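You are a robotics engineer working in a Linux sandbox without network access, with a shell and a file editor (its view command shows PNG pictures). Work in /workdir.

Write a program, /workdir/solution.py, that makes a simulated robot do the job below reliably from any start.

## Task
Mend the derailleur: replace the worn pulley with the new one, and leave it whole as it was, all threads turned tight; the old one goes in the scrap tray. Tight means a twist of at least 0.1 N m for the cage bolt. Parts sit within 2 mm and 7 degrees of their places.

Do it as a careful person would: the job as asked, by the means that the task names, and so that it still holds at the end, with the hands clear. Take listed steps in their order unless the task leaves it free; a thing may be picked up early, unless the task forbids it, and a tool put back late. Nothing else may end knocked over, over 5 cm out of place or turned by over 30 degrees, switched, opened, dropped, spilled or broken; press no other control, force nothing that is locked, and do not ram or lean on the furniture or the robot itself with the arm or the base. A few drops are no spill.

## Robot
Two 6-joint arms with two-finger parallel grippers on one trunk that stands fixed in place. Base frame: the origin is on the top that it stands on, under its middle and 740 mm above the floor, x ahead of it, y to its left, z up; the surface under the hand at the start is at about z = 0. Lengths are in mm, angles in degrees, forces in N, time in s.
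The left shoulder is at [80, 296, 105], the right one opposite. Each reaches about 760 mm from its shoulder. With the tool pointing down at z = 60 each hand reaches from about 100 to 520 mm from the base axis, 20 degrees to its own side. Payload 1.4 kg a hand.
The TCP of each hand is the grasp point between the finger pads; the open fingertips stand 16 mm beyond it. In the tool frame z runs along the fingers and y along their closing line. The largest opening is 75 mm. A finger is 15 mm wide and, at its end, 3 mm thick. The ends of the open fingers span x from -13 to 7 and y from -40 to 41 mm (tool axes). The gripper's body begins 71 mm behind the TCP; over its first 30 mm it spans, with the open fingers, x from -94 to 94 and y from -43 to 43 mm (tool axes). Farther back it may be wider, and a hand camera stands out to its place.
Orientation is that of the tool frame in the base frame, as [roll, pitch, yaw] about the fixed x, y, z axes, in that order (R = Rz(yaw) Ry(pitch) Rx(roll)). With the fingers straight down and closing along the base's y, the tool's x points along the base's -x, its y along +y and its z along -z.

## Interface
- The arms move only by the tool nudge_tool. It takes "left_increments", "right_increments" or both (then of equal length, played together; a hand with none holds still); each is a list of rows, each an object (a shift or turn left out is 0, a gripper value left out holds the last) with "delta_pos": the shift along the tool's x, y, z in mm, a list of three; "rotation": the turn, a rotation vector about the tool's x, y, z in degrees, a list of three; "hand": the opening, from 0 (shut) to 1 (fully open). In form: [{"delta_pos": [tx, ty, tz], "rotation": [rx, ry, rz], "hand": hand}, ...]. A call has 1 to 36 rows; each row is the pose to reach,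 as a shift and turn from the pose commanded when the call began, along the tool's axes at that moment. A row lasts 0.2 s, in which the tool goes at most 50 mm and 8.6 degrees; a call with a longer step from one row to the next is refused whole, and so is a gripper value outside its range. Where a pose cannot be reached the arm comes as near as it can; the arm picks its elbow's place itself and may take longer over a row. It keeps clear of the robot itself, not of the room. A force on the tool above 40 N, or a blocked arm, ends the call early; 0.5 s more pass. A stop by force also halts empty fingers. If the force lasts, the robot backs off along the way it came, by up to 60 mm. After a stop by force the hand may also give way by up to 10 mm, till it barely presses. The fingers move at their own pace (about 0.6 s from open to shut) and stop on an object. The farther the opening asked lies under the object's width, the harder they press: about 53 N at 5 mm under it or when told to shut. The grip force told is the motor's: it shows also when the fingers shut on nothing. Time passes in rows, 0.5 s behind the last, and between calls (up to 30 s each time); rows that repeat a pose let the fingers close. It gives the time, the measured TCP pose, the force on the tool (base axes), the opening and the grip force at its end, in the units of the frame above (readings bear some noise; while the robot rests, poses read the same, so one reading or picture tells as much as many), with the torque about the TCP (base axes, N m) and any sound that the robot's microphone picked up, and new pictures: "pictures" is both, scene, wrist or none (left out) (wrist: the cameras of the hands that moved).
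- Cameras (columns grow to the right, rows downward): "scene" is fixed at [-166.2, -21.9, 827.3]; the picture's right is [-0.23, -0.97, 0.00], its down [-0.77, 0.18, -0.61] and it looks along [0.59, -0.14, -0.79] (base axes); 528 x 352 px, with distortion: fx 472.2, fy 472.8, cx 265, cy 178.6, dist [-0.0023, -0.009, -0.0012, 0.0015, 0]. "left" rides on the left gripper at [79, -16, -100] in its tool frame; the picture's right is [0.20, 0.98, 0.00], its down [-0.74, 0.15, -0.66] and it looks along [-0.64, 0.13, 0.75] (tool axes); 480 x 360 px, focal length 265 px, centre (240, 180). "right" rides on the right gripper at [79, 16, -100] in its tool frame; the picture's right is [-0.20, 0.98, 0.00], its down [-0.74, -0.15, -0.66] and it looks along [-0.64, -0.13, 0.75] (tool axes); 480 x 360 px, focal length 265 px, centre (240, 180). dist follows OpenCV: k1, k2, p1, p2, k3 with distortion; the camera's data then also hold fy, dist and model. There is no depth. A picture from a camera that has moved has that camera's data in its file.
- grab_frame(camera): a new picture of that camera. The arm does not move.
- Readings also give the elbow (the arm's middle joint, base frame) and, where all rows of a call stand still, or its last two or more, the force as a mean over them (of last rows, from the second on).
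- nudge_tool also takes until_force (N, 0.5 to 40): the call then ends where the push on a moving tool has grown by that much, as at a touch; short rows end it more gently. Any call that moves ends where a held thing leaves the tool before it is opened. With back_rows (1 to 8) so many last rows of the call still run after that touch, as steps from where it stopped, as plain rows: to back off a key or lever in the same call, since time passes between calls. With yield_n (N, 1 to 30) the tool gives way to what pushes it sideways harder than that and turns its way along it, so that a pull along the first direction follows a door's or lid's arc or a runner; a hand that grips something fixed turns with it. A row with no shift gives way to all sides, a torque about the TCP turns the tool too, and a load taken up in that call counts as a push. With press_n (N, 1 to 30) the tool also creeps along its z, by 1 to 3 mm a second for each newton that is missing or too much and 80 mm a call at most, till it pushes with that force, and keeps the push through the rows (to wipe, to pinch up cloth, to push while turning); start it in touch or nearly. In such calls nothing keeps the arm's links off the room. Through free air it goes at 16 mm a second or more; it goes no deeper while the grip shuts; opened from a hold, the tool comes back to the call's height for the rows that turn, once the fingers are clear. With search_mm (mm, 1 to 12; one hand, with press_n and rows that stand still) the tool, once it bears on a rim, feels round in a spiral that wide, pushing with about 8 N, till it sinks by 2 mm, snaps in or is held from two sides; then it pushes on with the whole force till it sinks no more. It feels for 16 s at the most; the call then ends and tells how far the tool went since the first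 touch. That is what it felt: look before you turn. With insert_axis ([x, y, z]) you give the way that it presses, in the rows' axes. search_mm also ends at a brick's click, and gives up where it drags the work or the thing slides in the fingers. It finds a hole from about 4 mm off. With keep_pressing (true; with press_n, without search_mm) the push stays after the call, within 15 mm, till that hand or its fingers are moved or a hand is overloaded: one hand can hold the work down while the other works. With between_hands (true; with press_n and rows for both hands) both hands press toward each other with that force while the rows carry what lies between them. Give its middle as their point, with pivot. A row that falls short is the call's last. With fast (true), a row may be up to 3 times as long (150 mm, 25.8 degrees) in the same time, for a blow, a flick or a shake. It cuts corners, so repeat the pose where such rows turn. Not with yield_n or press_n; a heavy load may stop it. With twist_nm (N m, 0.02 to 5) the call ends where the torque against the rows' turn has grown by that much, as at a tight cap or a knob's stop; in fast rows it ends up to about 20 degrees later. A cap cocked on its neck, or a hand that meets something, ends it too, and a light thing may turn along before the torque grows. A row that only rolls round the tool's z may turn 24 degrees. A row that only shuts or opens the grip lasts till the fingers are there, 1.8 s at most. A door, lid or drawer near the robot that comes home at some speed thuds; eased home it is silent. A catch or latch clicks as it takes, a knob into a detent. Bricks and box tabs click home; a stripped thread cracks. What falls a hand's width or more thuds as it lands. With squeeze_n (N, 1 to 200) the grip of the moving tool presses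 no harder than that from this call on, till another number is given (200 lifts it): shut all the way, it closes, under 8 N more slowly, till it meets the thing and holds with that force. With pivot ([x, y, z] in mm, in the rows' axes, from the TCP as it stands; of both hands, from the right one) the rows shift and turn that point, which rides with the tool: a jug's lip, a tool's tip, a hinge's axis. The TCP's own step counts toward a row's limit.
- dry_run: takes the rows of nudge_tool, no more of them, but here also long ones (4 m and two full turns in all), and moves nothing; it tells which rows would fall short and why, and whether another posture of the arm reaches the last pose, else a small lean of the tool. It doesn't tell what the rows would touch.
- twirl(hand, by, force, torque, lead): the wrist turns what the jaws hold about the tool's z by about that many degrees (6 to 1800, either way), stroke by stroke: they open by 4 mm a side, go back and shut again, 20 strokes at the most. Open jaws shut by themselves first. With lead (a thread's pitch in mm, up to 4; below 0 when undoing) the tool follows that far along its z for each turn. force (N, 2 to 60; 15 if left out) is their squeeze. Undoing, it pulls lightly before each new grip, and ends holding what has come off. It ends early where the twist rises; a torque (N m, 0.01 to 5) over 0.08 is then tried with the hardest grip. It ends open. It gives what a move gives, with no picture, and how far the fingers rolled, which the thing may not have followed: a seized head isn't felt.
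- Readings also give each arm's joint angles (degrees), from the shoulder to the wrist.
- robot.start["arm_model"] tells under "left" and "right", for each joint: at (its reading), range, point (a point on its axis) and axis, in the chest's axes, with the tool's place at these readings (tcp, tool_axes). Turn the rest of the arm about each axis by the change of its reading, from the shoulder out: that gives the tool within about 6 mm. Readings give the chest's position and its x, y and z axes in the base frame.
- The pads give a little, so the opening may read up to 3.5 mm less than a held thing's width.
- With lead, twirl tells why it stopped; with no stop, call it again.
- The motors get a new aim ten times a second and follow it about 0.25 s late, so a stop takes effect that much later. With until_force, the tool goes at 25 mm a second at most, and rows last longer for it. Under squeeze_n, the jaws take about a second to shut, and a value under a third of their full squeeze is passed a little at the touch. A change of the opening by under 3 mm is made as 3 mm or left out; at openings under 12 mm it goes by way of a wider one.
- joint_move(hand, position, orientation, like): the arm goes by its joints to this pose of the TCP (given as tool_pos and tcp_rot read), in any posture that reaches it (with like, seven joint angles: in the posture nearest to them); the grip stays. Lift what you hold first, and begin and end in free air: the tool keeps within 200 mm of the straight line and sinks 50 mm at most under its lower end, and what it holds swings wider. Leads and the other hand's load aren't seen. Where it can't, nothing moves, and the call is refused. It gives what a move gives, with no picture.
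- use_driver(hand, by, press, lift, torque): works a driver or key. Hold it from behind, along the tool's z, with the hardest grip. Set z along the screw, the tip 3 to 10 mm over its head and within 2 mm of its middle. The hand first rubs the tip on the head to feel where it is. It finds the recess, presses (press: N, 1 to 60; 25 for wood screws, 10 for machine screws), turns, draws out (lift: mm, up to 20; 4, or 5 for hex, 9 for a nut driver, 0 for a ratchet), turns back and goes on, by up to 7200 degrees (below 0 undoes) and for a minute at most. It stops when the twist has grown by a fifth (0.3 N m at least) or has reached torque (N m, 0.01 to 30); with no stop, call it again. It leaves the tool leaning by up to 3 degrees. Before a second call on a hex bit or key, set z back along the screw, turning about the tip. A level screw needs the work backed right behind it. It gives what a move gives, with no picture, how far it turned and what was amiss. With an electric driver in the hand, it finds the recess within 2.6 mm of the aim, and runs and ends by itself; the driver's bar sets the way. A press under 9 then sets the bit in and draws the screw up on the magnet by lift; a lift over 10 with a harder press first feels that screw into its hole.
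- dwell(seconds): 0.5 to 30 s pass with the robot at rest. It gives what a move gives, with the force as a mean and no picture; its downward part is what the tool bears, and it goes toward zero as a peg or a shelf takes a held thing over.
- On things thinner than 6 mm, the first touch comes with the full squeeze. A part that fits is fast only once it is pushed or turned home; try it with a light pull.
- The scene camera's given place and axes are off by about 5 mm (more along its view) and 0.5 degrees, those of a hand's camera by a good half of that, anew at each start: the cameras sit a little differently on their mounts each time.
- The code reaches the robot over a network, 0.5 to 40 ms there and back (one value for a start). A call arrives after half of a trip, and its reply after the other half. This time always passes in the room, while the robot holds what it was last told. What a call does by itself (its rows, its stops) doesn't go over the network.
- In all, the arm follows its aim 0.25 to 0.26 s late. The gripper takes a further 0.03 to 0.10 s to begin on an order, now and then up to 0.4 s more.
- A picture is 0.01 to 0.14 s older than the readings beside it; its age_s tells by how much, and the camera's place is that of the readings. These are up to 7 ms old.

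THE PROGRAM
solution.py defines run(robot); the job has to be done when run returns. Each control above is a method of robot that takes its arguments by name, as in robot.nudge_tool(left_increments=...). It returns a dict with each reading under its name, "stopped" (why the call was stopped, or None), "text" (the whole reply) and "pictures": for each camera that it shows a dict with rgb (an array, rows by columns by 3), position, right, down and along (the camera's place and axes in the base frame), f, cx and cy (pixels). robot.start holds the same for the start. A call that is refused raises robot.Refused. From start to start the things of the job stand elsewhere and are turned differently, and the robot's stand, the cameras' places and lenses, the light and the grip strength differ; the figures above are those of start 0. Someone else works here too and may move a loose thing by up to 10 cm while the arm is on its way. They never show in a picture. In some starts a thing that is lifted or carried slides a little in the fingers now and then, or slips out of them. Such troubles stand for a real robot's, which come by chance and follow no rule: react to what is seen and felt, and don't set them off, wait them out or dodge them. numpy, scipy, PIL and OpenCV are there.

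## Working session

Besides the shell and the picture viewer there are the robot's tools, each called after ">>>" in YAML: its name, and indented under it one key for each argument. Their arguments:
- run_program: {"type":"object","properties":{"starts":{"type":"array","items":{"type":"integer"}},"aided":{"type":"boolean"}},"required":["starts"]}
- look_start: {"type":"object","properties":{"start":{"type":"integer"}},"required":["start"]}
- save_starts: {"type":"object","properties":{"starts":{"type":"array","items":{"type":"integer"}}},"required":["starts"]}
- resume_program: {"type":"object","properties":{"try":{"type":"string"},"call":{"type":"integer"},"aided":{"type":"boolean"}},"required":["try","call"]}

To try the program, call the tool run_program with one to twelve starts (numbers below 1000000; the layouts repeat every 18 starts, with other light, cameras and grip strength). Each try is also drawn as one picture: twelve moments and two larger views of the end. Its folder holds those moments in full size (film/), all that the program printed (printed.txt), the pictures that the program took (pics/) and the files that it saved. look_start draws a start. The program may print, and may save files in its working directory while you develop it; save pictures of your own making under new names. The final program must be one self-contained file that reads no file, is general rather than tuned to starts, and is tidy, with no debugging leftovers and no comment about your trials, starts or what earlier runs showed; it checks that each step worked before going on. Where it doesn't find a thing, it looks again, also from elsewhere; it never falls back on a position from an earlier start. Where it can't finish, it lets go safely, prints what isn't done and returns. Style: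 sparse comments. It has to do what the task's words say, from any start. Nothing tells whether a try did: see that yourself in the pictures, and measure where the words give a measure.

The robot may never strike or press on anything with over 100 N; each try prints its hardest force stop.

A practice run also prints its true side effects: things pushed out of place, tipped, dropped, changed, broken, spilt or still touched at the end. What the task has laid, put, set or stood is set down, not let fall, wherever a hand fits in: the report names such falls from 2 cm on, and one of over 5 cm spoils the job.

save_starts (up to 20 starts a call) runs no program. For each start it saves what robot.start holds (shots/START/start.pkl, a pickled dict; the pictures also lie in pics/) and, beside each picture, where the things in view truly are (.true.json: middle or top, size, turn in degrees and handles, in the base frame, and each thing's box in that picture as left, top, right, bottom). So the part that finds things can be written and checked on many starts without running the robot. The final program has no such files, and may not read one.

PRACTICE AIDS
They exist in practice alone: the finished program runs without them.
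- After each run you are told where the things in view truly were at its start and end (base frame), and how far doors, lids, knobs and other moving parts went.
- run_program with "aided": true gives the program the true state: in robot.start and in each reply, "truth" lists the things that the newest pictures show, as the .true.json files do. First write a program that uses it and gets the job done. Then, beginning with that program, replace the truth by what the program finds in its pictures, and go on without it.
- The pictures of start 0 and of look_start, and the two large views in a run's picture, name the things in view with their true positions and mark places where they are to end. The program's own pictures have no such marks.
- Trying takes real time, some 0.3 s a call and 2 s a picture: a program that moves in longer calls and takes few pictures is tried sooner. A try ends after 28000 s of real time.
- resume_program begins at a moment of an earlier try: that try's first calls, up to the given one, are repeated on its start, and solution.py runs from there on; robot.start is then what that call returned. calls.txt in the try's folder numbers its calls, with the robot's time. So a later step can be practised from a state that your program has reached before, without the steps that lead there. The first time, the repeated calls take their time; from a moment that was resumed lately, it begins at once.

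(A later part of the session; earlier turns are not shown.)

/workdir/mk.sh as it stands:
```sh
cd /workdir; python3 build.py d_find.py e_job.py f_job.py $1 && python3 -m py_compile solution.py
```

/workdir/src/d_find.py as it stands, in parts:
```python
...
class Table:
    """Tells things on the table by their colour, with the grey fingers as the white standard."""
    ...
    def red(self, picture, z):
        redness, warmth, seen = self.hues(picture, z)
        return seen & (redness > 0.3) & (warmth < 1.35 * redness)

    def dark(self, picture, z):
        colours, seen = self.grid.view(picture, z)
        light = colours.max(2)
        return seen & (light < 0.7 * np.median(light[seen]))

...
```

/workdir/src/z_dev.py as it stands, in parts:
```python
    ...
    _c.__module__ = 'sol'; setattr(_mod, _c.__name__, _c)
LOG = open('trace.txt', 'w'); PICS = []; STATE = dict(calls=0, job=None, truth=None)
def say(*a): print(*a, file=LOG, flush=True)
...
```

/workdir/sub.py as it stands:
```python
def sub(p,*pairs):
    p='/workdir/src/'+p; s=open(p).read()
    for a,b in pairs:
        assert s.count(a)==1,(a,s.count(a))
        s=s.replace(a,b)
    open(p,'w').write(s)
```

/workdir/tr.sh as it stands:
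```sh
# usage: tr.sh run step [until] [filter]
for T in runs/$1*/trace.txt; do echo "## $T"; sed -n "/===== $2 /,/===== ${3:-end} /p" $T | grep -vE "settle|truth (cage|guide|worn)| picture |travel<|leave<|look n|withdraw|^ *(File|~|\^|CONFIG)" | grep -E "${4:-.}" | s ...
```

>>> run_program:
  starts: [0,2,4,10,12,15]
  aided: true

```text
start 0: the program crashed; ended at 0 s after 0 calls; force stops 0; side effects: none; picture: runs/031_start0/film.png
truly, at the start (base frame, mm): guide pulley middle [341.0, -203.0, 67.0], turned -45.0 degrees; new pulley middle [472.0, -211.0, 5.0], turned -21.0 degrees; cage plate middle [366.0, -228.0, 80.0], turned -45.0 degrees; cage bolt middle [341.0, -202.0, 75.0], turned -45.0 degrees; cage bolt middle [392.0, -253.0, 75.0], turned -45.0 degrees; worn pulley middle [392.0, -254.0, 67.0], turned -45.0 degrees; scrap tray top [225.0, -30.0, 4.0], turned -45.0 degrees; derailleur parts board middle [539.0, -408.0, 26.0], turned -22.0 degrees; hex driver middle [619.0, -397.0, 84.0], turned -22.0 degrees; derailleur leaflet middle [624.0, -85.0, 133.0], turned -55.0 degrees; scrap tray middle [225.0, -30.0, 13.0], turned -45.0 degrees
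truly, at the end (base frame, mm): guide pulley middle [341.0, -203.0, 67.0], turned -45.0 degrees; new pulley middle [472.0, -211.0, 5.0], turned -21.0 degrees; cage plate middle [366.0, -228.0, 80.0], turned -45.0 degrees; cage bolt middle [341.0, -202.0, 75.0], turned -45.0 degrees; cage bolt middle [392.0, -253.0, 75.0], turned -45.0 degrees; worn pulley middle [392.0, -254.0, 67.0], turned -45.0 degrees; scrap tray top [225.0, -30.0, 4.0], turned -45.0 degrees; derailleur parts board middle [539.0, -408.0, 26.0], turned -22.0 degrees; hex driver middle [619.0, -397.0, 84.0], turned -22.0 degrees; derailleur leaflet middle [624.0, -85.0, 133.0], turned -55.0 degrees; scrap tray middle [225.0, -30.0, 13.0], turned -45.0 degrees
FAILED in finding the parts call 0 PicklingError("Can't pickle <function Table.red at 0x7fadb8755260>: import of module '<run_path>' failed")
Traceback (most recent call last):
  File "solution.py", line 1057, in attempt
    step()
    ~~~~^^
  File "solution.py", line 1072, in withdraw
    self.arm.travel(self.outlook(-10, 230, 150), 40)
    ~~~~~~~~~~~~~~~^^^^^^^^^^^^^^^^^^^^^^^^^^^^^^^^^
  File "solution.py", line 576, in travel
    self.play(aims[k:k + 36], width)
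    ~~~~~~~~~^^^^^^^^^^^^^^^^^^^^^^^
  File "solution.py", line 1472, in _play2
    try: _play(self, aims, widths, touching, **o)
         ~~~~~^^^^^^^^^^^^^^^^^^^^^^^^^^^^^^^^^^^
  File "solution.py", line 517, in play
    self.reply = self.robot.nudge_tool(right_increments=rows, **options)
                 ^^^^^^^^^^^^^^^^^^^^^
AttributeError: 'NoneType' object has no attribute 'nudge_tool'

During handling of the above exception, another exception occurred:

Traceback (most recent call last):
  File "solution.py", line 1533, in run
    try: job.attempt(job.withdraw)
         ~~~~~~~~~~~^^^^^^^^^^^^^^
  File "solution.py", line 1059, in attempt
    except (Trouble, self.arm.robot.Refused) as trouble:
                     ^^^^^^^^^^^^^^^^^^^^^^
AttributeError: 'NoneType' object has no attribute 'Refused'

start 2: the program crashed; ended at 0 s after 0 calls; force stops 0; side effects: none; picture: runs/031_start2/film.png
truly, at the start (base frame, mm): guide pulley middle [270.0, -273.0, 67.0], turned -45.0 degrees; new pulley middle [421.0, -321.0, 13.0], turned 100.0 degrees; cage plate middle [296.0, -298.0, 80.0], turned -45.0 degrees; cage bolt middle [270.0, -273.0, 75.0], turned -45.0 degrees; cage bolt middle [321.0, -324.0, 75.0], turned -45.0 degrees; worn pulley middle [321.0, -324.0, 67.0], turned -45.0 degrees; scrap tray top [154.0, -100.0, 4.0], turned -45.0 degrees; derailleur parts board middle [523.0, -426.0, 26.0], turned -15.0 degrees; hex driver middle [601.0, -406.0, 84.0], turned -15.0 degrees; derailleur leaflet middle [568.0, -86.0, 133.0], turned -48.0 degrees; scrap tray middle [154.0, -100.0, 13.0], turned -45.0 degrees
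truly, at the end (base frame, mm): guide pulley middle [270.0, -273.0, 67.0], turned -45.0 degrees; new pulley middle [421.0, -321.0, 13.0], turned 100.0 degrees; cage plate middle [296.0, -298.0, 80.0], turned -45.0 degrees; cage bolt middle [270.0, -273.0, 75.0], turned -45.0 degrees; cage bolt middle [321.0, -324.0, 75.0], turned -45.0 degrees; worn pulley middle [321.0, -324.0, 67.0], turned -45.0 degrees; scrap tray top [154.0, -100.0, 4.0], turned -45.0 degrees; derailleur parts board middle [523.0, -426.0, 26.0], turned -15.0 degrees; hex driver middle [601.0, -406.0, 84.0], turned -15.0 degrees; derailleur leaflet middle [568.0, -86.0, 133.0], turned -48.0 degrees; scrap tray middle [154.0, -100.0, 13.0], turned -45.0 degrees
FAILED in finding the parts call 0 PicklingError("Can't pickle <function Table.red at 0x7fda3e395260>: import of module '<run_path>' failed")
Traceback (most recent call last):
  File "solution.py", line 1057, in attempt
    step()
    ~~~~^^
  File "solution.py", line 1072, in withdraw
    self.arm.travel(self.outlook(-10, 230, 150), 40)
    ~~~~~~~~~~~~~~~^^^^^^^^^^^^^^^^^^^^^^^^^^^^^^^^^
  File "solution.py", line 576, in travel
    self.play(aims[k:k + 36], width)
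    ~~~~~~~~~^^^^^^^^^^^^^^^^^^^^^^^
  File "solution.py", line 1472, in _play2
    try: _play(self, aims, widths, touching, **o)
         ~~~~~^^^^^^^^^^^^^^^^^^^^^^^^^^^^^^^^^^^
  File "solution.py", line 517, in play
    self.reply = self.robot.nudge_tool(right_increments=rows, **options)
                 ^^^^^^^^^^^^^^^^^^^^^
AttributeError: 'NoneType' object has no attribute 'nudge_tool'

During handling of the above exception, another exception occurred:

Traceback (most recent call last):
  File "solution.py", line 1533, in run
    try: job.attempt(job.withdraw)
         ~~~~~~~~~~~^^^^^^^^^^^^^^
  File "solution.py", line 1059, in attempt
    except (Trouble, self.arm.robot.Refused) as trouble:
                     ^^^^^^^^^^^^^^^^^^^^^^
AttributeError: 'NoneType' object has no attribute 'Refused'

start 4: the program crashed; ended at 0 s after 0 calls; force stops 0; side effects: none; picture: runs/031_start4/film.png
truly, at the start (base frame, mm): guide pulley middle [341.0, -203.0, 67.0], turned -45.0 degrees; new pulley middle [604.0, -416.0, 17.0], turned -34.0 degrees; cage plate middle [366.0, -228.0, 80.0], turned -45.0 degrees; cage bolt middle [392.0, -253.0, 75.0], turned -45.0 degrees; worn pulley middle [392.0, -254.0, 67.0], turned -45.0 degrees; scrap tray top [225.0, -30.0, 4.0], turned -45.0 degrees; derailleur parts board middle [550.0, -446.0, 26.0], turned -81.0 degrees; hex driver middle [600.0, -509.0, 84.0], turned -81.0 degrees; scrap tray middle [225.0, -30.0, 13.0], turned -45.0 degrees; derailleur leaflet middle [602.0, 13.0, 133.0], turned -39.0 degrees
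truly, at the end (base frame, mm): guide pulley middle [341.0, -203.0, 67.0], turned -45.0 degrees; new pulley middle [604.0, -416.0, 17.0], turned -34.0 degrees; cage plate middle [366.0, -228.0, 80.0], turned -45.0 degrees; cage bolt middle [392.0, -253.0, 75.0], turned -45.0 degrees; worn pulley middle [392.0, -254.0, 67.0], turned -45.0 degrees; scrap tray top [225.0, -30.0, 4.0], turned -45.0 degrees; derailleur parts board middle [550.0, -446.0, 26.0], turned -81.0 degrees; hex driver middle [600.0, -509.0, 84.0], turned -81.0 degrees; scrap tray middle [225.0, -30.0, 13.0], turned -45.0 degrees; derailleur leaflet middle [602.0, 13.0, 133.0], turned -39.0 degrees
FAILED in finding the parts call 0 PicklingError("Can't pickle <function Table.red at 0x7f172ad95260>: import of module '<run_path>' failed")
Traceback (most recent call last):
  File "solution.py", line 1057, in attempt
    step()
    ~~~~^^
  File "solution.py", line 1072, in withdraw
    self.arm.travel(self.outlook(-10, 230, 150), 40)
    ~~~~~~~~~~~~~~~^^^^^^^^^^^^^^^^^^^^^^^^^^^^^^^^^
  File "solution.py", line 576, in travel
    self.play(aims[k:k + 36], width)
    ~~~~~~~~~^^^^^^^^^^^^^^^^^^^^^^^
  File "solution.py", line 1472, in _play2
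    try: _play(self, aims, widths, touching, **o)
         ~~~~~^^^^^^^^^^^^^^^^^^^^^^^^^^^^^^^^^^^
  File "solution.py", line 517, in play
    self.reply = self.robot.nudge_tool(right_increments=rows, **options)
                 ^^^^^^^^^^^^^^^^^^^^^
AttributeError: 'NoneType' object has no attribute 'nudge_tool'

During handling of the above exception, another exception occurred:

Traceback (most recent call last):
  File "solution.py", line 1533, in run
    try: job.attempt(job.withdraw)
         ~~~~~~~~~~~^^^^^^^^^^^^^^
  File "solution.py", line 1059, in attempt
    except (Trouble, self.arm.robot.Refused) as trouble:
                     ^^^^^^^^^^^^^^^^^^^^^^
AttributeError: 'NoneType' object has no attribute 'Refused'

start 10: the program crashed; ended at 0 s after 0 calls; force stops 0; side effects: none; picture: runs/031_start10/film.png
truly, at the start (base frame, mm): guide pulley middle [270.0, -273.0, 67.0], turned -45.0 degrees; new pulley middle [503.0, -437.0, 17.0], turned -10.0 degrees; cage plate middle [296.0, -298.0, 80.0], turned -45.0 degrees; cage bolt middle [321.0, -324.0, 75.0], turned -45.0 degrees; worn pulley middle [321.0, -324.0, 67.0], turned -45.0 degrees; scrap tray top [154.0, -100.0, 4.0], turned -45.0 degrees; derailleur parts board middle [516.0, -416.0, 26.0], turned -47.0 degrees; derailleur leaflet middle [377.0, -40.0, 133.0], turned -44.0 degrees; scrap tray middle [154.0, -100.0, 13.0], turned -45.0 degrees
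truly, at the end (base frame, mm): guide pulley middle [270.0, -273.0, 67.0], turned -45.0 degrees; new pulley middle [503.0, -437.0, 17.0], turned -10.0 degrees; cage plate middle [296.0, -298.0, 80.0], turned -45.0 degrees; cage bolt middle [321.0, -324.0, 75.0], turned -45.0 degrees; worn pulley middle [321.0, -324.0, 67.0], turned -45.0 degrees; scrap tray top [154.0, -100.0, 4.0], turned -45.0 degrees; derailleur parts board middle [516.0, -416.0, 26.0], turned -47.0 degrees; derailleur leaflet middle [377.0, -40.0, 133.0], turned -44.0 degrees; scrap tray middle [154.0, -100.0, 13.0], turned -45.0 degrees
FAILED in finding the parts call 0 PicklingError("Can't pickle <function Table.red at 0x7f7b65671260>: import of module '<run_path>' failed")
Traceback (most recent call last):
  File "solution.py", line 1057, in attempt
    step()
    ~~~~^^
  File "solution.py", line 1072, in withdraw
    self.arm.travel(self.outlook(-10, 230, 150), 40)
    ~~~~~~~~~~~~~~~^^^^^^^^^^^^^^^^^^^^^^^^^^^^^^^^^
  File "solution.py", line 576, in travel
    self.play(aims[k:k + 36], width)
    ~~~~~~~~~^^^^^^^^^^^^^^^^^^^^^^^
  File "solution.py", line 1472, in _play2
    try: _play(self, aims, widths, touching, **o)
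         ~~~~~^^^^^^^^^^^^^^^^^^^^^^^^^^^^^^^^^^^
  File "solution.py", line 517, in play
    self.reply = self.robot.nudge_tool(right_increments=rows, **options)
                 ^^^^^^^^^^^^^^^^^^^^^
AttributeError: 'NoneType' object has no attribute 'nudge_tool'

During handling of the above exception, another exception occurred:

Traceback (most recent call last):
  File "solution.py", line 1533, in run
    try: job.attempt(job.withdraw)
         ~~~~~~~~~~~^^^^^^^^^^^^^^
  File "solution.py", line 1059, in attempt
    except (Trouble, self.arm.robot.Refused) as trouble:
                     ^^^^^^^^^^^^^^^^^^^^^^
AttributeError: 'NoneType' object has no attribute 'Refused'

start 12: the program crashed; ended at 0 s after 0 calls; force stops 0; side effects: none; picture: runs/031_start12/film.png
truly, at the start (base frame, mm): guide pulley middle [341.0, -203.0, 67.0], turned -45.0 degrees; new pulley middle [647.0, -268.0, 5.0], turned -127.0 degrees; cage plate middle [366.0, -228.0, 80.0], turned -45.0 degrees; cage bolt middle [392.0, -253.0, 75.0], turned -45.0 degrees; worn pulley middle [392.0, -254.0, 67.0], turned -45.0 degrees; scrap tray top [225.0, -30.0, 4.0], turned -45.0 degrees; derailleur parts board middle [556.0, -418.0, 26.0], turned -65.0 degrees; scrap tray middle [225.0, -30.0, 13.0], turned -45.0 degrees; derailleur leaflet middle [567.0, 35.0, 133.0], turned -44.0 degrees
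truly, at the end (base frame, mm): guide pulley middle [341.0, -203.0, 67.0], turned -45.0 degrees; new pulley middle [647.0, -268.0, 5.0], turned -127.0 degrees; cage plate middle [366.0, -228.0, 80.0], turned -45.0 degrees; cage bolt middle [392.0, -253.0, 75.0], turned -45.0 degrees; worn pulley middle [392.0, -254.0, 67.0], turned -45.0 degrees; scrap tray top [225.0, -30.0, 4.0], turned -45.0 degrees; derailleur parts board middle [556.0, -418.0, 26.0], turned -65.0 degrees; scrap tray middle [225.0, -30.0, 13.0], turned -45.0 degrees; derailleur leaflet middle [567.0, 35.0, 133.0], turned -44.0 degrees
FAILED in finding the parts call 0 PicklingError("Can't pickle <function Table.red at 0x7fb2e7591260>: import of module '<run_path>' failed")
Traceback (most recent call last):
  File "solution.py", line 1057, in attempt
    step()
    ~~~~^^
  File "solution.py", line 1072, in withdraw
    self.arm.travel(self.outlook(-10, 230, 150), 40)
    ~~~~~~~~~~~~~~~^^^^^^^^^^^^^^^^^^^^^^^^^^^^^^^^^
  File "solution.py", line 576, in travel
    self.play(aims[k:k + 36], width)
    ~~~~~~~~~^^^^^^^^^^^^^^^^^^^^^^^
  File "solution.py", line 1472, in _play2
    try: _play(self, aims, widths, touching, **o)
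         ~~~~~^^^^^^^^^^^^^^^^^^^^^^^^^^^^^^^^^^^
  File "solution.py", line 517, in play
    self.reply = self.robot.nudge_tool(right_increments=rows, **options)
                 ^^^^^^^^^^^^^^^^^^^^^
AttributeError: 'NoneType' object has no attribute 'nudge_tool'

During handling of the above exception, another exception occurred:

Traceback (most recent call last):
  File "solution.py", line 1533, in run
    try: job.attempt(job.withdraw)
         ~~~~~~~~~~~^^^^^^^^^^^^^^
  File "solution.py", line 1059, in attempt
    except (Trouble, self.arm.robot.Refused) as trouble:
                     ^^^^^^^^^^^^^^^^^^^^^^
AttributeError: 'NoneType' object has no attribute 'Refused'

start 15: the program crashed; ended at 0 s after 0 calls; force stops 0; side effects: none; picture: runs/031_start15/film.png
truly, at the start (base frame, mm): guide pulley middle [377.0, -238.0, 67.0], turned -45.0 degrees; new pulley middle [618.0, -342.0, 17.0], turned 154.0 degrees; cage plate middle [402.0, -263.0, 80.0], turned -45.0 degrees; cage bolt middle [376.0, -238.0, 75.0], turned -45.0 degrees; cage bolt middle [427.0, -288.0, 75.0], turned -45.0 degrees; worn pulley middle [427.0, -289.0, 67.0], turned -45.0 degrees; scrap tray top [260.0, -65.0, 4.0], turned -45.0 degrees; derailleur parts board middle [629.0, -331.0, 26.0], turned -41.0 degrees; scrap tray middle [260.0, -65.0, 13.0], turned -45.0 degrees; derailleur leaflet middle [600.0, 29.0, 133.0], turned -52.0 degrees
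truly, at the end (base frame, mm): guide pulley middle [377.0, -238.0, 67.0], turned -45.0 degrees; new pulley middle [618.0, -342.0, 17.0], turned 154.0 degrees; cage plate middle [402.0, -263.0, 80.0], turned -45.0 degrees; cage bolt middle [376.0, -238.0, 75.0], turned -45.0 degrees; cage bolt middle [427.0, -288.0, 75.0], turned -45.0 degrees; worn pulley middle [427.0, -289.0, 67.0], turned -45.0 degrees; scrap tray top [260.0, -65.0, 4.0], turned -45.0 degrees; derailleur parts board middle [629.0, -331.0, 26.0], turned -41.0 degrees; scrap tray middle [260.0, -65.0, 13.0], turned -45.0 degrees; derailleur leaflet middle [600.0, 29.0, 133.0], turned -52.0 degrees
FAILED in finding the parts call 0 PicklingError("Can't pickle <function Table.red at 0x7f55df671260>: import of module '<run_path>' failed")
Traceback (most recent call last):
  File "solution.py", line 1057, in attempt
    step()
    ~~~~^^
  File "solution.py", line 1072, in withdraw
    self.arm.travel(self.outlook(-10, 230, 150), 40)
    ~~~~~~~~~~~~~~~^^^^^^^^^^^^^^^^^^^^^^^^^^^^^^^^^
  File "solution.py", line 576, in travel
    self.play(aims[k:k + 36], width)
    ~~~~~~~~~^^^^^^^^^^^^^^^^^^^^^^^
  File "solution.py", line 1472, in _play2
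    try: _play(self, aims, widths, touching, **o)
         ~~~~~^^^^^^^^^^^^^^^^^^^^^^^^^^^^^^^^^^^
  File "solution.py", line 517, in play
    self.reply = self.robot.nudge_tool(right_increments=rows, **options)
                 ^^^^^^^^^^^^^^^^^^^^^
AttributeError: 'NoneType' object has no attribute 'nudge_tool'

During handling of the above exception, another exception occurred:

Traceback (most recent call last):
  File "solution.py", line 1533, in run
    try: job.attempt(job.withdraw)
         ~~~~~~~~~~~^^^^^^^^^^^^^^
  File "solution.py", line 1059, in attempt
    except (Trouble, self.arm.robot.Refused) as trouble:
                     ^^^^^^^^^^^^^^^^^^^^^^
AttributeError: 'NoneType' object has no attribute 'Refused'
```

```bash
cd /workdir; python3 - <<'E'
from sub import sub
sub('z_dev.py',("LOG = open(","Table.red.__module__ = Table.dark.__module__ = 'sol'\nLOG = open("))
E
sh mk.sh z_dev.py
```

```text
(no output)
```

>>> run_program:
  starts: [0]
  aided: true

```text
start 0: the program ran to its end; ended at 950 s after 735 calls; force stops 0; side effects: none; picture: runs/032_start0/film.png
truly, at the start (base frame, mm): guide pulley middle [341.0, -203.0, 67.0], turned -45.0 degrees; new pulley middle [472.0, -211.0, 5.0], turned -21.0 degrees; cage plate middle [366.0, -228.0, 80.0], turned -45.0 degrees; cage bolt middle [341.0, -202.0, 75.0], turned -45.0 degrees; cage bolt middle [392.0, -253.0, 75.0], turned -45.0 degrees; worn pulley middle [392.0, -254.0, 67.0], turned -45.0 degrees; scrap tray top [225.0, -30.0, 4.0], turned -45.0 degrees; derailleur parts board middle [539.0, -408.0, 26.0], turned -22.0 degrees; hex driver middle [619.0, -397.0, 84.0], turned -22.0 degrees; derailleur leaflet middle [624.0, -85.0, 133.0],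 turned -55.0 degrees; scrap tray middle [225.0, -30.0, 13.0], turned -45.0 degrees
truly, at the end (base frame, mm): guide pulley middle [341.0, -202.0, 67.0], turned -45.0 degrees; new pulley middle [392.0, -253.0, 67.0], turned -19.0 degrees; cage plate middle [366.0, -227.0, 80.0], turned -45.0 degrees; cage bolt middle [341.0, -202.0, 75.0], turned -53.0 degrees; cage bolt middle [392.0, -253.0, 75.0], turned -67.0 degrees; worn pulley middle [224.0, -27.0, 9.0], turned 15.0 degrees; scrap tray top [225.0, -30.0, 4.0], turned -45.0 degrees; derailleur parts board middle [539.0, -408.0, 26.0], turned -22.0 degrees; scrap tray middle [225.0, -30.0, 13.0], turned -45.0 degrees; hex driver middle [619.0, -397.0, 84.0], turned -22.0 degrees; derailleur leaflet middle [624.0, -85.0, 133.0], turned -55.0 degrees
A cage bolt holds a twist of 0.18 N m.
A cage bolt holds a twist of 0.15 N m.
ran through
```

```bash
cd /workdir; grep ===== runs/032_start0/trace.txt; sh tr.sh 032 3 7 "fit_part|fingers|PRINT|rub|truth new" | head -70
```

```text
===== 0 finding the parts after call 0 0
===== 1 undoing the first cage bolt after call 30 19
===== 2 undoing the second cage bolt after call 127 121
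===== 3 taking the cage plate off after call 228 221
===== 4 scrapping the worn pulley after call 256 245
===== 5 fitting the new pulley after call 290 271
===== 6 putting the cage plate back after call 341 308
===== 7 running the second cage bolt in after call 396 347
===== 8 running the first cage bolt in after call 474 423
===== 9 tightening the first cage bolt after call 561 538
===== 10 tightening the second cage bolt after call 602 591
===== 11 checking the derailleur after call 731 809
===== end 735 812
## runs/032_start0/trace.txt
246 320s fingers<grip_and_lift<lift_plate<remove_plate 3 [35.6 0.4 77.3 0.2 0. -0. ] F [-0.9, -0.1, 2.2] w 3.9 
 fit_part n 22 0.96 plate in hand [-0.1 0.1 0.8] axis [0.3 -0.1] 179.6
255 333s fingers<release<set_down<lay_aside<remove_plate 3 [50.2 -91.8 3.5 0.2 0.3 15.2] F [0.4, 0.0, 2.9] w 13.8 
276 351s fingers<grip_and_lift<pull_worn<scrap_worn 3 [72.9 0.5 69.4 0.7 -0.3 41.2] F [-0.2, 0.6, 2.0] w 22.4 
 fit_part n 26 0.79 worn in hand [1.6 0.2 7.4] axis [-0.6 0.1] 40.6
 fit_part n 31 0.94 worn in hand [1.3 0. 7.6] axis [-0.4 0.2] 40.6
287 369s fingers<release<set_down<scrap_worn 3 [-207.8 42.7 12.1 0.6 0.5 101.1] F [-0.8, -0.9, 3.8] w 36.1 
 fit_part n 39 0.83 worn [-206.7 40.8 4.4] axis [-0.2 -0.1] yaw 43.0
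 fit_part n 51 1.0 new [97.8 86.7 1. ] axis [0.7 -0.3] yaw 40.6
 fit_part n 51 1.0 new [98. 86.5 -0. ] axis [0.1 0.2] yaw 40.5
 fit_part n 43 1.0 new [99.1 86.1 0.2] axis [0.5 0.1] yaw 40.4
 fit_part n 43 1.0 new [98.7 86.6 0.3] axis [0.5 -0. ] yaw 40.4
314 395s fingers<grip_and_lift<take<fit_new 3 [99. 86.7 8. 0.3 0.1 60.4] F [-0.4, 0.0, 1.3] w 22.1 
 truth new pulley [98.3 85.6 22. ] -21.0 1
 fit_part n 42 1.0 new in hand [0.5 -0.1 8. ] axis [-1. -0.2] -160.5
 truth new pulley [72.1 1.4 101. ] -20.0 1
 fit_part n 41 0.98 new in hand [0.3 -0.2 8.3] axis [-1.3 0.1] -160.6
 truth new pulley [71.4 0.7 87. ] -20.0 1
 fit_part n 37 0.88 new in hand [0.1 -0.2 8.6] axis [-1.1 0.1] -160.6
 truth new pulley [71.4 -0.7 85. ] -20.0 1
 fit_part n 38 0.9 new in hand [0.1 -0.2 8.5] axis [-1. 0.1] -160.6
338 418s fingers<release<put_on<fit_new 3 [72.7 1.2 69.2 1.2 -0.5 61.3] F [0.0, -0.1, 0.7] w 36.1 
340 421s fingers<fit_new 3 [72.1 1.3 88.1 1. -0.4 61.2] F [0.2, -1.0, -0.4] w 60.1 
 truth new pulley [71.4 0.7 67. ] -19.0 0
 fit_part n 51 1.0 new [72. 0.1 61.3] axis [1.1 0.4] yaw 41.8
 fit_part n 66 1.0 plate [49.9 -93.3 4.5] axis [0.8 0.4] yaw 15.2
 fit_part n 65 1.0 plate [49.6 -93. 3.9] axis [0.7 0.4] yaw 15.4
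 fit_part n 35 1.0 plate [49.5 -92.7 3.2] axis [0.3 0.4] yaw 15.5
 fit_part n 26 1.0 plate [50.2 -93.1 3.4] axis [0.1 0.2] yaw 15.4
364 440s fingers<grip_and_lift<take<return_plate 3 [50.3 -92.4 3.6 -0.1 0.3 15.5] F [-0.6, 0.3, 4.1] w 3.9 
 fit_part n 23 1.0 plate in hand [0. 0.1 0.2] axis [0.3 -0.1] 179.8
 fit_part n 22 0.96 plate in hand [-0.2 0.2 0.6] axis [0.2 -0.4] 179.6
 fit_part n 21 0.91 plate in hand [-0.5 0.1 0.9] axis [0.9 -0.2] 179.5
 fit_part n 20 0.87 plate in hand [-0.4 0.1 1.1] axis [0.5 -0.2] 179.5
392 466s fingers<release<put_on<return_plate 3 [35.1 0.1 77.6 -0.2 0.3 -0.5] F [0.5, 0.1, 0.3] w 13.8 
 fit_part n 29 0.6 plate [35.6 -0.2 76.1] axis [0. -0.1] yaw -0.8
```

>>> run_program:
  starts: [2,4,10,12,15,3]
  aided: true

```text
start 2: the program ran to its end; ended at 827 s after 645 calls; force stops 0; side effects: none; picture: runs/033_start2/film.png
truly, at the start (base frame, mm): guide pulley middle [270.0, -273.0, 67.0], turned -45.0 degrees; new pulley middle [421.0, -321.0, 13.0], turned 100.0 degrees; cage plate middle [296.0, -298.0, 80.0], turned -45.0 degrees; cage bolt middle [270.0, -273.0, 75.0], turned -45.0 degrees; cage bolt middle [321.0, -324.0, 75.0], turned -45.0 degrees; worn pulley middle [321.0, -324.0, 67.0], turned -45.0 degrees; scrap tray top [154.0, -100.0, 4.0], turned -45.0 degrees; derailleur parts board middle [523.0, -426.0, 26.0], turned -15.0 degrees; hex driver middle [601.0, -406.0, 84.0], turned -15.0 degrees; derailleur leaflet middle [568.0, -86.0, 133.0], turned -48.0 degrees; scrap tray middle [154.0, -100.0, 13.0], turned -45.0 degrees
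truly, at the end (base frame, mm): guide pulley middle [270.0, -273.0, 67.0], turned -45.0 degrees; new pulley middle [321.0, -323.0, 67.0], turned 90.0 degrees; cage plate middle [280.0, -406.0, 7.0], turned -31.0 degrees; cage bolt middle [247.0, -388.0, 7.0], turned -156.0 degrees; cage bolt middle [309.0, -424.0, 7.0], turned 43.0 degrees; worn pulley middle [161.0, -94.0, 9.0], turned 33.0 degrees; scrap tray top [154.0, -100.0, 4.0], turned -45.0 degrees; derailleur parts board middle [523.0, -426.0, 26.0], turned -15.0 degrees; scrap tray middle [154.0, -100.0, 13.0], turned -45.0 degrees; hex driver middle [601.0, -406.0, 84.0], turned -15.0 degrees; derailleur leaflet middle [568.0, -86.0, 133.0], turned -48.0 degrees
Setback: the new pulley didn't go home.
Setback: the new pulley didn't go home.
Setback: the new pulley didn't go home.
Setback: the new pulley didn't go home.
Setback: the new pulley didn't go home.
Setback: the new pulley didn't go home.
Setback: the new pulley didn't go home.
FAILED in fitting the new pulley call 642 Trouble('gave up')
Setback: the new pulley slipped out of the fingers.

start 4: the program ran to its end; ended at 974 s after 750 calls; force stops 0; side effects: none; picture: runs/033_start4/film.png
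truly, at the start (base frame, mm): guide pulley middle [341.0, -203.0, 67.0], turned -45.0 degrees; new pulley middle [604.0, -416.0, 17.0], turned -34.0 degrees; cage plate middle [366.0, -228.0, 80.0], turned -45.0 degrees; cage bolt middle [392.0, -253.0, 75.0], turned -45.0 degrees; worn pulley middle [392.0, -254.0, 67.0], turned -45.0 degrees; scrap tray top [225.0, -30.0, 4.0], turned -45.0 degrees; derailleur parts board middle [550.0, -446.0, 26.0], turned -81.0 degrees; hex driver middle [600.0, -509.0, 84.0], turned -81.0 degrees; scrap tray middle [225.0, -30.0, 13.0], turned -45.0 degrees; derailleur leaflet middle [602.0, 13.0, 133.0], turned -39.0 degrees
truly, at the end (base frame, mm): guide pulley middle [341.0, -203.0, 67.0], turned -45.0 degrees; new pulley middle [392.0, -253.0, 67.0], turned -8.0 degrees; cage plate middle [367.0, -227.0, 80.0], turned -45.0 degrees; cage bolt middle [341.0, -202.0, 75.0], turned -174.0 degrees; cage bolt middle [392.0, -253.0, 75.0], turned -66.0 degrees; worn pulley middle [227.0, -29.0, 9.0], turned 15.0 degrees; scrap tray top [225.0, -30.0, 4.0], turned -45.0 degrees; derailleur parts board middle [550.0, -446.0, 26.0], turned -81.0 degrees; scrap tray middle [225.0, -30.0, 13.0], turned -45.0 degrees; hex driver middle [600.0, -509.0, 84.0], turned -81.0 degrees; derailleur leaflet middle [602.0, 13.0, 133.0], turned -39.0 degrees
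A cage bolt holds a twist of 0.16 N m.
A cage bolt holds a twist of 0.16 N m.
ran through

start 10: the program ran to its end; ended at 1248 s after 1036 calls; force stops 1, the hardest at 40 N; side effects: none; picture: runs/033_start10/film.png
truly, at the start (base frame, mm): guide pulley middle [270.0, -273.0, 67.0], turned -45.0 degrees; new pulley middle [503.0, -437.0, 17.0], turned -10.0 degrees; cage plate middle [296.0, -298.0, 80.0], turned -45.0 degrees; cage bolt middle [321.0, -324.0, 75.0], turned -45.0 degrees; worn pulley middle [321.0, -324.0, 67.0], turned -45.0 degrees; scrap tray top [154.0, -100.0, 4.0], turned -45.0 degrees; derailleur parts board middle [516.0, -416.0, 26.0], turned -47.0 degrees; derailleur leaflet middle [377.0, -40.0, 133.0], turned -44.0 degrees; scrap tray middle [154.0, -100.0, 13.0], turned -45.0 degrees
truly, at the end (base frame, mm): guide pulley middle [270.0, -273.0, 67.0], turned -45.0 degrees; new pulley middle [321.0, -324.0, 67.0], turned 56.0 degrees; cage plate middle [296.0, -298.0, 80.0], turned -45.0 degrees; cage bolt middle [270.0, -273.0, 75.0], turned -69.0 degrees; cage bolt middle [321.0, -324.0, 75.0], turned -9.0 degrees; worn pulley middle [161.0, -94.0, 9.0], turned 34.0 degrees; scrap tray top [154.0, -100.0, 4.0], turned -45.0 degrees; derailleur parts board middle [516.0, -416.0, 26.0], turned -47.0 degrees; derailleur leaflet middle [377.0, -40.0, 133.0], turned -44.0 degrees; scrap tray middle [154.0, -100.0, 13.0], turned -45.0 degrees
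Setback: the worn pulley is not seen in the tray.
A cage bolt holds a twist of 0.15 N m.
A cage bolt holds a twist of 0.13 N m.
ran through

start 12: the program ran to its end; ended at 725 s after 629 calls; force stops 0; side effects: none; picture: runs/033_start12/film.png
truly, at the start (base frame, mm): guide pulley middle [341.0, -203.0, 67.0], turned -45.0 degrees; new pulley middle [647.0, -268.0, 5.0], turned -127.0 degrees; cage plate middle [366.0, -228.0, 80.0], turned -45.0 degrees; cage bolt middle [392.0, -253.0, 75.0], turned -45.0 degrees; worn pulley middle [392.0, -254.0, 67.0], turned -45.0 degrees; scrap tray top [225.0, -30.0, 4.0], turned -45.0 degrees; derailleur parts board middle [556.0, -418.0, 26.0], turned -65.0 degrees; scrap tray middle [225.0, -30.0, 13.0], turned -45.0 degrees; derailleur leaflet middle [567.0, 35.0, 133.0], turned -44.0 degrees
truly, at the end (base frame, mm): guide pulley middle [341.0, -203.0, 67.0], turned -45.0 degrees; new pulley middle [392.0, -253.0, 67.0], turned -82.0 degrees; cage plate middle [365.0, -227.0, 83.0], turned -47.0 degrees; cage bolt middle [341.0, -202.0, 79.0], turned -23.0 degrees; cage bolt middle [392.0, -253.0, 79.0], turned -34.0 degrees; worn pulley middle [229.0, -32.0, 9.0], turned 17.0 degrees; scrap tray top [225.0, -30.0, 4.0], turned -45.0 degrees; derailleur parts board middle [556.0, -418.0, 26.0], turned -65.0 degrees; scrap tray middle [225.0, -30.0, 13.0], turned -45.0 degrees; derailleur leaflet middle [567.0, 35.0, 133.0], turned -44.0 degrees
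Setback: the worn pulley is not seen in the tray.
Setback: the cage plate is not seen on its seat.
Setback: the hand can't get at the cage plate.
Setback: the hand can't get at the cage plate.
Setback: the hand can't get at the cage plate.
Setback: the hand can't get at the cage plate.
Setback: the cage plate wasn't found.
Setback: the hand can't get at the cage plate.
FAILED in putting the cage plate back call 628 Trouble('gave up')

start 15: the program ran to its end; ended at 1599 s after 1380 calls; force stops 0; side effects: none; picture: runs/033_start15/film.png
truly, at the start (base frame, mm): guide pulley middle [377.0, -238.0, 67.0], turned -45.0 degrees; new pulley middle [618.0, -342.0, 17.0], turned 154.0 degrees; cage plate middle [402.0, -263.0, 80.0], turned -45.0 degrees; cage bolt middle [376.0, -238.0, 75.0], turned -45.0 degrees; cage bolt middle [427.0, -288.0, 75.0], turned -45.0 degrees; worn pulley middle [427.0, -289.0, 67.0], turned -45.0 degrees; scrap tray top [260.0, -65.0, 4.0], turned -45.0 degrees; derailleur parts board middle [629.0, -331.0, 26.0], turned -41.0 degrees; scrap tray middle [260.0, -65.0, 13.0], turned -45.0 degrees; derailleur leaflet middle [600.0, 29.0, 133.0], turned -52.0 degrees
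truly, at the end (base frame, mm): guide pulley middle [376.0, -238.0, 67.0], turned -44.0 degrees; new pulley middle [426.0, -288.0, 67.0], turned 167.0 degrees; cage plate middle [401.0, -263.0, 80.0], turned -45.0 degrees; cage bolt middle [376.0, -238.0, 75.0], turned -163.0 degrees; cage bolt middle [427.0, -288.0, 75.0], turned 125.0 degrees; worn pulley middle [264.0, -65.0, 9.0], turned 17.0 degrees; scrap tray top [260.0, -65.0, 4.0], turned -45.0 degrees; scrap tray middle [260.0, -65.0, 13.0], turned -45.0 degrees; derailleur parts board middle [629.0, -331.0, 26.0], turned -41.0 degrees; derailleur leaflet middle [600.0, 29.0, 133.0], turned -52.0 degrees; hex driver middle [708.0, -346.0, 84.0], turned -41.0 degrees
Setback: the new pulley isn't where it was.
Setback: the new pulley wasn't gripped well.
Setback: the new pulley wasn't gripped well.
Not certain: a cage bolt was only felt to hold 0.02 N m.
Not certain: a cage bolt was only felt to hold 0.02 N m.
ran through

start 3: the program ran to its end; ended at 995 s after 778 calls; force stops 0; side effects: none; picture: runs/033_start3/film.png
truly, at the start (base frame, mm): guide pulley middle [341.0, -273.0, 67.0], turned -45.0 degrees; new pulley middle [492.0, -462.0, 16.0], turned -62.0 degrees; cage plate middle [366.0, -298.0, 80.0], turned -45.0 degrees; cage bolt middle [341.0, -273.0, 75.0], turned -45.0 degrees; cage bolt middle [392.0, -324.0, 75.0], turned -45.0 degrees; worn pulley middle [392.0, -324.0, 67.0], turned -45.0 degrees; derailleur parts board middle [618.0, -437.0, 26.0], turned -30.0 degrees; scrap tray middle [225.0, -100.0, 13.0], turned -45.0 degrees; hex driver middle [698.0, -438.0, 84.0], turned -30.0 degrees; derailleur leaflet middle [566.0, -1.0, 133.0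], turned -52.0 degrees
truly, at the end (base frame, mm): guide pulley middle [341.0, -273.0, 67.0], turned -45.0 degrees; new pulley middle [392.0, -324.0, 67.0], turned -127.0 degrees; cage plate middle [366.0, -298.0, 80.0], turned -46.0 degrees; cage bolt middle [341.0, -273.0, 75.0], turned 16.0 degrees; worn pulley middle [225.0, -104.0, 9.0], turned 14.0 degrees; scrap tray top [225.0, -100.0, 4.0], turned -45.0 degrees; scrap tray middle [225.0, -100.0, 13.0], turned -45.0 degrees; derailleur leaflet middle [566.0, -1.0, 133.0], turned -52.0 degrees; derailleur parts board middle [618.0, -437.0, 26.0], turned -30.0 degrees; hex driver middle [699.0, -438.0, 84.0], turned -30.0 degrees
A cage bolt holds a twist of 0.16 N m.
A cage bolt holds a twist of 0.16 N m.
ran through
```

```bash
cd /workdir; sed -n '/===== 5 /,/===== end /p' runs/033_start2/trace.txt | grep -vE "settle| picture |truth (cage|guide|worn)" | sed 's/Mz [-0-9.]* //; s/  */ /g; s/\[ /[/g; s/<fit_new//' | cut -c1-150 | sed -n 20,85p
```

```text
372 446s fingers<grip_and_lift<take 3 [141.4 73.1 14.1 12.9 -23.4 97.9] F [-3.1, 0.1, 4.1] w 22.0 
373 448s shift<grip_and_lift<take 11 [131.7 66.7 24.6 12.3 -22.5 97.9] F [-0.1, -0.4, -0.7] w 22.0 
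 truth new pulley [132.2 65.8 22. ] 101.0 26
 fit_part n 41 1.0 new in hand [0.2 -0.1 7.8] axis [-0.2 0. ] -150.8
375 450s move<leave<take 4 [113.6 58. 63. 12.6 -22.1 97.5] F [-0.7, 0.5, -1.2] w 22.0 
376 451s move<leave<take 5 [94. 48.6 107.5 12.3 -22. 97.6] F [0.1, 0.2, -0.1] w 22.0 
377 453s travel<leave<take 4 [83.9 38.1 122.8 -0.2 -0.2 97.5] F [-1.5, 0.2, -0.9] w 22.0 
378 455s travel 7 [70. 0.5 102.9 -0.2 0.7 49.1] F [0.1, -0.9, -0.5] w 22.0 
379 455s travel<put_on 1 [69.7 0.5 103.1 -0. 0.6 48.9] F [0.5, 0.8, 0.0] w 22.0 
 truth new pulley [68.6 0.7 101. ] 57.0 1
 fit_part n 41 1.0 new in hand [-0.1 -0.2 8.2] axis [0.3 0.1] -150.9
 look n 67 0.81 corr [0. 0.8 -0.1 0.1 0.1 0.2] at [69.2 1.1 103. -0. 0.7 49.1]
381 456s move<servo<put_on 1 [69.7 0.2 87.1 -0.2 0.8 48.5] F [0.5, -0.1, 0.0] w 22.0 
 truth new pulley [70. 0.7 85. ] 57.0 1
 fit_part n 41 1.0 new in hand [-0. -0.2 8.1] axis [0.2 0.1] -150.9
 look n 67 0.87 corr [-0. -0.1 -0. 0.1 -0.1 0.1] at [70.4 0.1 87.2 0. 0.7 48.9]
389 461s move<servo<put_on 1 [69.1 -0.5 84.6 -0.1 0.8 48.9] F [-1.2, -0.1, -0.8] w 22.0 
 truth new pulley [70. 0.7 83. ] 56.0 1
 fit_part n 41 1.0 new in hand [0. -0.1 8.1] axis [-0. 0.1] -151.0
 look n 65 0.87 corr [0. 0.3 -0.3 0.1 0.1 0.2] at [70.2 0.5 84.6 0. 0.6 48.6]
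409 477s move<put_on 8 [71.1 1.2 80.2 0.3 0. 47.6] F [1.9, 0.1, 4.9] w 22.0 
410 484s rub<put_on 36 [71.1 0.8 80.1 0.6 -0.1 47.1] F [-0.3, 0.2, 3.0] w 22.0 
411 492s rub<put_on 36 [70.7 1.1 80. 0.7 0. 46.8] F [-1.7, -0.3, 3.0] w 22.0 
412 500s rub<put_on 36 [70.7 0.5 79.9 0.7 -0. 46.7] F [-0.6, 0.5, 3.4] w 22.0 
413 502s move<put_on 9 [70.7 0.6 79.1 1. -0.5 46.6] F [0.8, -0.2, 12.6] w 22.0 
414 506s move<put_on 15 [70.5 0.4 90.5 -0.1 0.7 46.5] F [0.6, -0.7, -1.1] w 22.0 
PRINT Setback: the new pulley didn't go home.
415 507s move<leave<get_clear 2 [68.8 0.5 108.3 -0.1 1.2 46.1] F [-0.9, 0.4, -1.0] w 22.0 
416 507s travel 1 [70.6 0.9 103.4 0. 0.6 48.9] F [-0.3, 0.3, 0.0] w 22.0 
417 508s travel<put_on 1 [70.7 0.9 103.4 0.1 0.7 48.8] F [-0.4, -0.4, 0.6] w 22.0 
 truth new pulley [70. 0.7 101. ] 57.0 1
 fit_part n 41 1.0 new in hand [-0. -0.1 8.2] axis [-0. -0.1] -151.5
 look n 67 0.8 corr [0. -0.6 0.1 -0. -0. 0. ] at [71.2 0.5 103.4 0.1 0.7 48.9]
419 509s move<servo<put_on 1 [69.7 0.7 87.8 0.1 0.1 48.6] F [-1.0, 0.2, -0.1] w 22.0 
 fit_part n 41 1.0 new in hand [0. -0.1 8.1] axis [0. -0.] -151.4
 look n 65 0.86 corr [0.4 0.3 -0.2 0.2 -0.1 0.1] at [70.2 0.4 87.1 0.1 0.3 48.7]
427 514s move<servo<put_on 1 [69.3 -0.1 85.4 -0.2 0.6 48.3] F [-2.0, -0.4, -0.6] w 22.0 
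 truth new pulley [70. -0.7 84. ] 57.0 0
 fit_part n 41 1.0 new in hand [-0.1 -0.1 8.2] axis [0.1 0.1] -151.5
 look n 66 0.86 corr [0.2 -0.1 -0.4 0.1 -0. 0.1] at [70.5 -0.4 85.6 -0.2 0.3 48.4]
447 530s move<put_on 9 [71.4 1.1 80. 0.3 0.1 47.9] F [1.1, -0.8, 4.9] w 22.0 
448 538s rub<put_on 36 [71.7 0.6 80. 0.5 -0.2 47.6] F [-0.6, 0.8, 3.4] w 22.0 
449 545s rub<put_on 36 [71.6 0.8 79.9 0.5 -0.6 47.2] F [-1.1, 0.5, 2.6] w 22.0 
450 553s rub<put_on 36 [71.7 0.6 79.9 0.5 -0.6 47. ] F [-0.5, 0.3, 2.5] w 22.0 
451 555s move<put_on 9 [71.4 0.6 79.2 0.6 -0.4 47. ] F [-0.4, 0.9, 11.4] w 22.0 
452 559s move<put_on 15 [71.9 0.7 90.9 -0.1 0.3 46.5] F [-0.6, 0.6, -0.4] w 22.0 
PRINT Setback: the new pulley didn't go home.
453 560s move<leave<get_clear 2 [71.5 1.1 108.4 -0.1 0.5 46.2] F [-0.1, 0.5, -0.3] w 22.0 
454 560s travel 1 [70.5 0.6 103.6 -0.1 0.5 49.1] F [0.5, 0.2, 0.5] w 22.0 
455 561s travel<put_on 1 [70.2 0.8 103.4 0.2 0.9 48.8] F [-1.0, 0.4, -0.5] w 22.0 
 truth new pulley [69.3 1.4 101. ] 58.0 1
 fit_part n 42 0.95 new in hand [-0.1 -0.2 8.2] axis [-0. 0.1] -152.0
 look n 69 0.82 corr [0.3 -0. -0. -0.1 -0. 0.1] at [70.4 1. 103.4 0.2 0.8 48.9]
457 562s move<servo<put_on 1 [70.4 0.3 87. 0.1 0.1 48.8] F [1.0, -0.5, 0.3] w 22.0 
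 truth new pulley [70. 0.7 85. ] 58.0 1
 fit_part n 42 0.95 new in hand [-0.1 -0.1 8.2] axis [0.1 0. ] -152.1
 look n 67 0.87 corr [-0. -0.1 -0.1 0. -0. -0.1] at [70.6 0.4 87.5 0.1 0.3 48.7]
465 567s move<servo<put_on 1 [69.6 -0. 84.6 -0.1 0.6 48.5] F [-1.2, -0.6, 0.3] w 22.0 
 truth new pulley [70. 0.7 83. ] 57.0 1
 fit_part n 45 1.0 new in hand [-0. -0.1 8.1] axis [-0. -0.] -152.1
 look n 65 0.86 corr [-0.1 0.2 -0.3 -0. 0. 0. ] at [70.5 0.4 85.5 0. 0.4 48.5]
485 582s move<put_on 8 [71.4 -0.1 80.1 0.2 0.2 47.5] F [1.7, 0.2, 5.6] w 22.0 
486 590s rub<put_on 36 [71.2 0.1 80.1 0.3 -0.1 47.1] F [1.5, -0.1, 4.0] w 22.0 
487 598s rub<put_on 36 [70.6 0.3 80.3 0.5 -0.1 47.1] F [-1.3, -0.8, 1.7] w 22.0 
488 606s rub<put_on 36 [70.7 0.2 80.2 0.6 -0.1 47. ] F [-0.5, 0.4, 1.5] w 22.0 
489 608s move<put_on 9 [70.9 0.1 79.4 0.6 -0.4 46.7] F [1.1, -1.0, 12.3] w 22.0 
```

```bash
cd /workdir; sed -n '/^381 /,/^409 /p' runs/033_start2/trace.txt | grep -vE " picture |truth (cage|worn)" | sed 's/Mz [-0-9.]* //; s/  */ /g; s/\[ /[/g; s/<fit_new//' | cut -c1-150; tail -22 runs/033_start2/trace.txt | grep -vE " picture |truth (cage|worn)" | sed 's/Mz [-0-9.]* //; s/  */ /g; s/\[ /[/g; s/<fit_new//' | cut -c1-190
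```

```text
381 456s move<servo<put_on 1 [69.7 0.2 87.1 -0.2 0.8 48.5] F [0.5, -0.1, 0.0] w 22.0 
382 457s move<settle<servo<put_on 1 [70. 0.2 87. -0.2 0.8 48.7] F [-0.4, 0.3, -0.1] w 22.0 
383 458s move<settle<servo<put_on 1 [70.6 -0.9 87. -0.2 0.8 48.7] F [-0.6, 0.7, 0.2] w 22.0 
384 458s move<settle<servo<put_on 1 [70.8 0.7 87. 0.1 0.5 48.8] F [1.3, -1.0, 0.8] w 22.0 
385 459s move<settle<servo<put_on 1 [70.8 0.1 87.1 -0.1 0.7 48.8] F [-0.1, -0.9, 0.3] w 22.0 
386 460s move<settle<servo<put_on 1 [70.8 0.1 87.1 -0.1 0.7 48.8] F [0.3, -0.2, -1.0] w 22.0 
387 460s move<settle<servo<put_on 1 [70.3 0.2 87.3 -0.1 0.7 48.8] F [-0.1, 0.4, -0.8] w 22.0 
 truth new pulley [70. 0.7 85. ] 57.0 1
 fit_part n 41 1.0 new in hand [-0. -0.2 8.1] axis [0.2 0.1] -150.9
 look n 67 0.87 corr [-0. -0.1 -0. 0.1 -0.1 0.1] at [70.4 0.1 87.2 0. 0.7 48.9]
389 461s move<servo<put_on 1 [69.1 -0.5 84.6 -0.1 0.8 48.9] F [-1.2, -0.1, -0.8] w 22.0 
390 462s move<settle<servo<put_on 1 [71.2 0.6 85.5 0.2 0.5 48.4] F [1.4, -0.3, -0.1] w 22.0 
391 463s move<settle<servo<put_on 1 [69.9 0. 84.7 -0.1 0.7 48.9] F [-1.2, -0.2, -0.2] w 22.0 
392 464s move<settle<servo<put_on 1 [69.9 0.1 86.1 -0.1 0.7 48.8] F [-0.7, 0.6, -0.2] w 22.0 
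393 464s move<settle<servo<put_on 1 [70.2 0.3 86. 0. 0.6 48.4] F [-0.4, -1.0, 0.4] w 22.0 
394 465s move<settle<servo<put_on 1 [69.7 -0.4 84.8 -0.1 0.7 48.9] F [-0.3, -0.3, -0.5] w 22.0 
395 466s move<settle<servo<put_on 1 [70.5 0.2 84.9 0.1 0.6 48.4] F [0.1, 0.3, 1.2] w 22.0 
 truth new pulley [70. 0.7 83. ] 56.0 1
 fit_part n 41 1.0 new in hand [0. -0.1 8.1] axis [-0. 0.1] -151.0
 look n 65 0.87 corr [0. 0.3 -0.3 0.1 0.1 0.2] at [70.2 0.5 84.6 0. 0.6 48.6]
397 466s move<settle<put_on 1 [70.3 0.3 85.3 -0.1 0.7 48.6] F [-0.8, 0.1, 0.0] w 22.0 
398 467s move<settle<put_on 1 [70.4 0.6 85.3 0.2 0.5 48.2] F [0.4, 0.5, -1.0] w 22.0 
399 468s move<settle<put_on 1 [70.1 0.4 85.6 0.2 0.4 48.3] F [0.7, 0.6, 0.9] w 22.0 
400 469s move<settle<put_on 1 [70.6 -0.1 85.3 0.2 0.4 48.3] F [-0.5, 0.0, -0.5] w 22.0 
401 469s move<settle<put_on 1 [70.5 0.2 85.3 0.2 0.4 48.3] F [0.8, 0.2, -0.8] w 22.0 
402 470s move<settle<put_on 1 [69.7 0.3 85.1 -0.1 0.7 48.3] F [-0.4, 0.8, -1.1] w 22.0 
403 471s move<settle<put_on 1 [70.5 0. 85.4 0.2 0.5 48. ] F [0.5, -1.0, -0.3] w 22.0 
404 472s move<settle<put_on 1 [70.5 0. 85.4 0.2 0.5 48. ] F [-0.1, 0.7, 0.2] w 22.0 
405 472s move<settle<put_on 1 [70.1 0.7 85.2 0.2 0.5 48. ] F [-0.2, 0.1, 0.6] w 22.0 
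406 473s move<settle<put_on 1 [70.1 0.7 85.2 0.2 0.5 48. ] F [-0.6, 0.4, -0.7] w 22.0 
407 474s move<settle<put_on 1 [70.3 -0.1 85. 0.2 0.5 48. ] F [0.5, 0.8, 0.0] w 22.0 
408 474s move<settle<put_on 1 [70.1 0.4 85.2 0.2 0.5 48. ] F [-0.7, 0.5, -0.7] w 22.0 
409 477s move<put_on 8 [71.1 1.2 80.2 0.3 0. 47.6] F [1.9, 0.1, 4.9] w 22.0 
634 791s move<settle<put_on 1 [71.1 1.8 85.8 1. -0.1 47.5] F [-1.5, 0.0, -0.1] w 20.8 
635 791s move<settle<put_on 1 [71.2 1.3 85.7 1.1 -0. 47.4] F [1.0, 0.7, -0.6] w 20.8 
636 792s move<settle<put_on 1 [71.1 1.4 85.6 1.1 -0. 47.4] F [0.4, -0.4, 0.4] w 20.8 
637 794s move<put_on 7 [70.9 1.1 82.8 1.1 -0.1 47.4] F [2.1, 0.2, 6.3] w 20.8 
638 802s rub<put_on 36 [70.8 1. 82.7 1.4 -0.2 47.3] F [-0.5, -0.2, 3.6] w 20.8 
639 810s rub<put_on 36 [70.7 1.3 82.8 1.4 -0.4 47.2] F [-1.3, -0.4, 2.3] w 20.8 
640 817s rub<put_on 36 [72.3 0.8 80.5 1.3 -0.4 47.2] F [-2.0, 0.1, -0.1] w 20.8 
641 820s move<put_on 10 [72.3 0.5 79.5 1.5 -1. 47.2] F [1.0, -0.1, 10.9] w 20.8 
642 823s move<put_on 15 [72.3 1.3 90.8 0.9 -0.1 47.1] F [-0.3, -0.3, 0.1] w 20.8 
PRINT Setback: the new pulley didn't go home.
PRINT FAILED in fitting the new pulley call 642 Trouble('gave up')
Traceback (most recent call last):
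 File "solution.py", line 1530, in run
 if not job.attempt(lambda: CONFIG.get('instead', {}).get(k, lambda job, g: step())(job, globals())): raise Trouble('gave up')
 ^^^^^^^^^^^^^^^^^^^^^^^^
<run_path>.Trouble: gave up

643 825s move<leave<free_spot<lay_aside 2 [71.3 2.4 109.3 1.3 0.2 46.8] F [2.1, -0.4, 1.1] w 0.0 stopped in row 2 (right hand): the held thing left the tool; the commanded pose is now the me
PRINT Setback: the new pulley slipped out of the fingers.
644 826s fingers<get_clear 3 [71.3 2.2 109.2 1.1 0.2 46.8] F [0.7, -0.7, 0.9] w 21.0 
645 827s travel<withdraw 3 [64.6 -44.7 147.3 0.1 0.5 36.6] F [-0.4, 0.9, -1.2] w 40.0 
===== end 645 803
```

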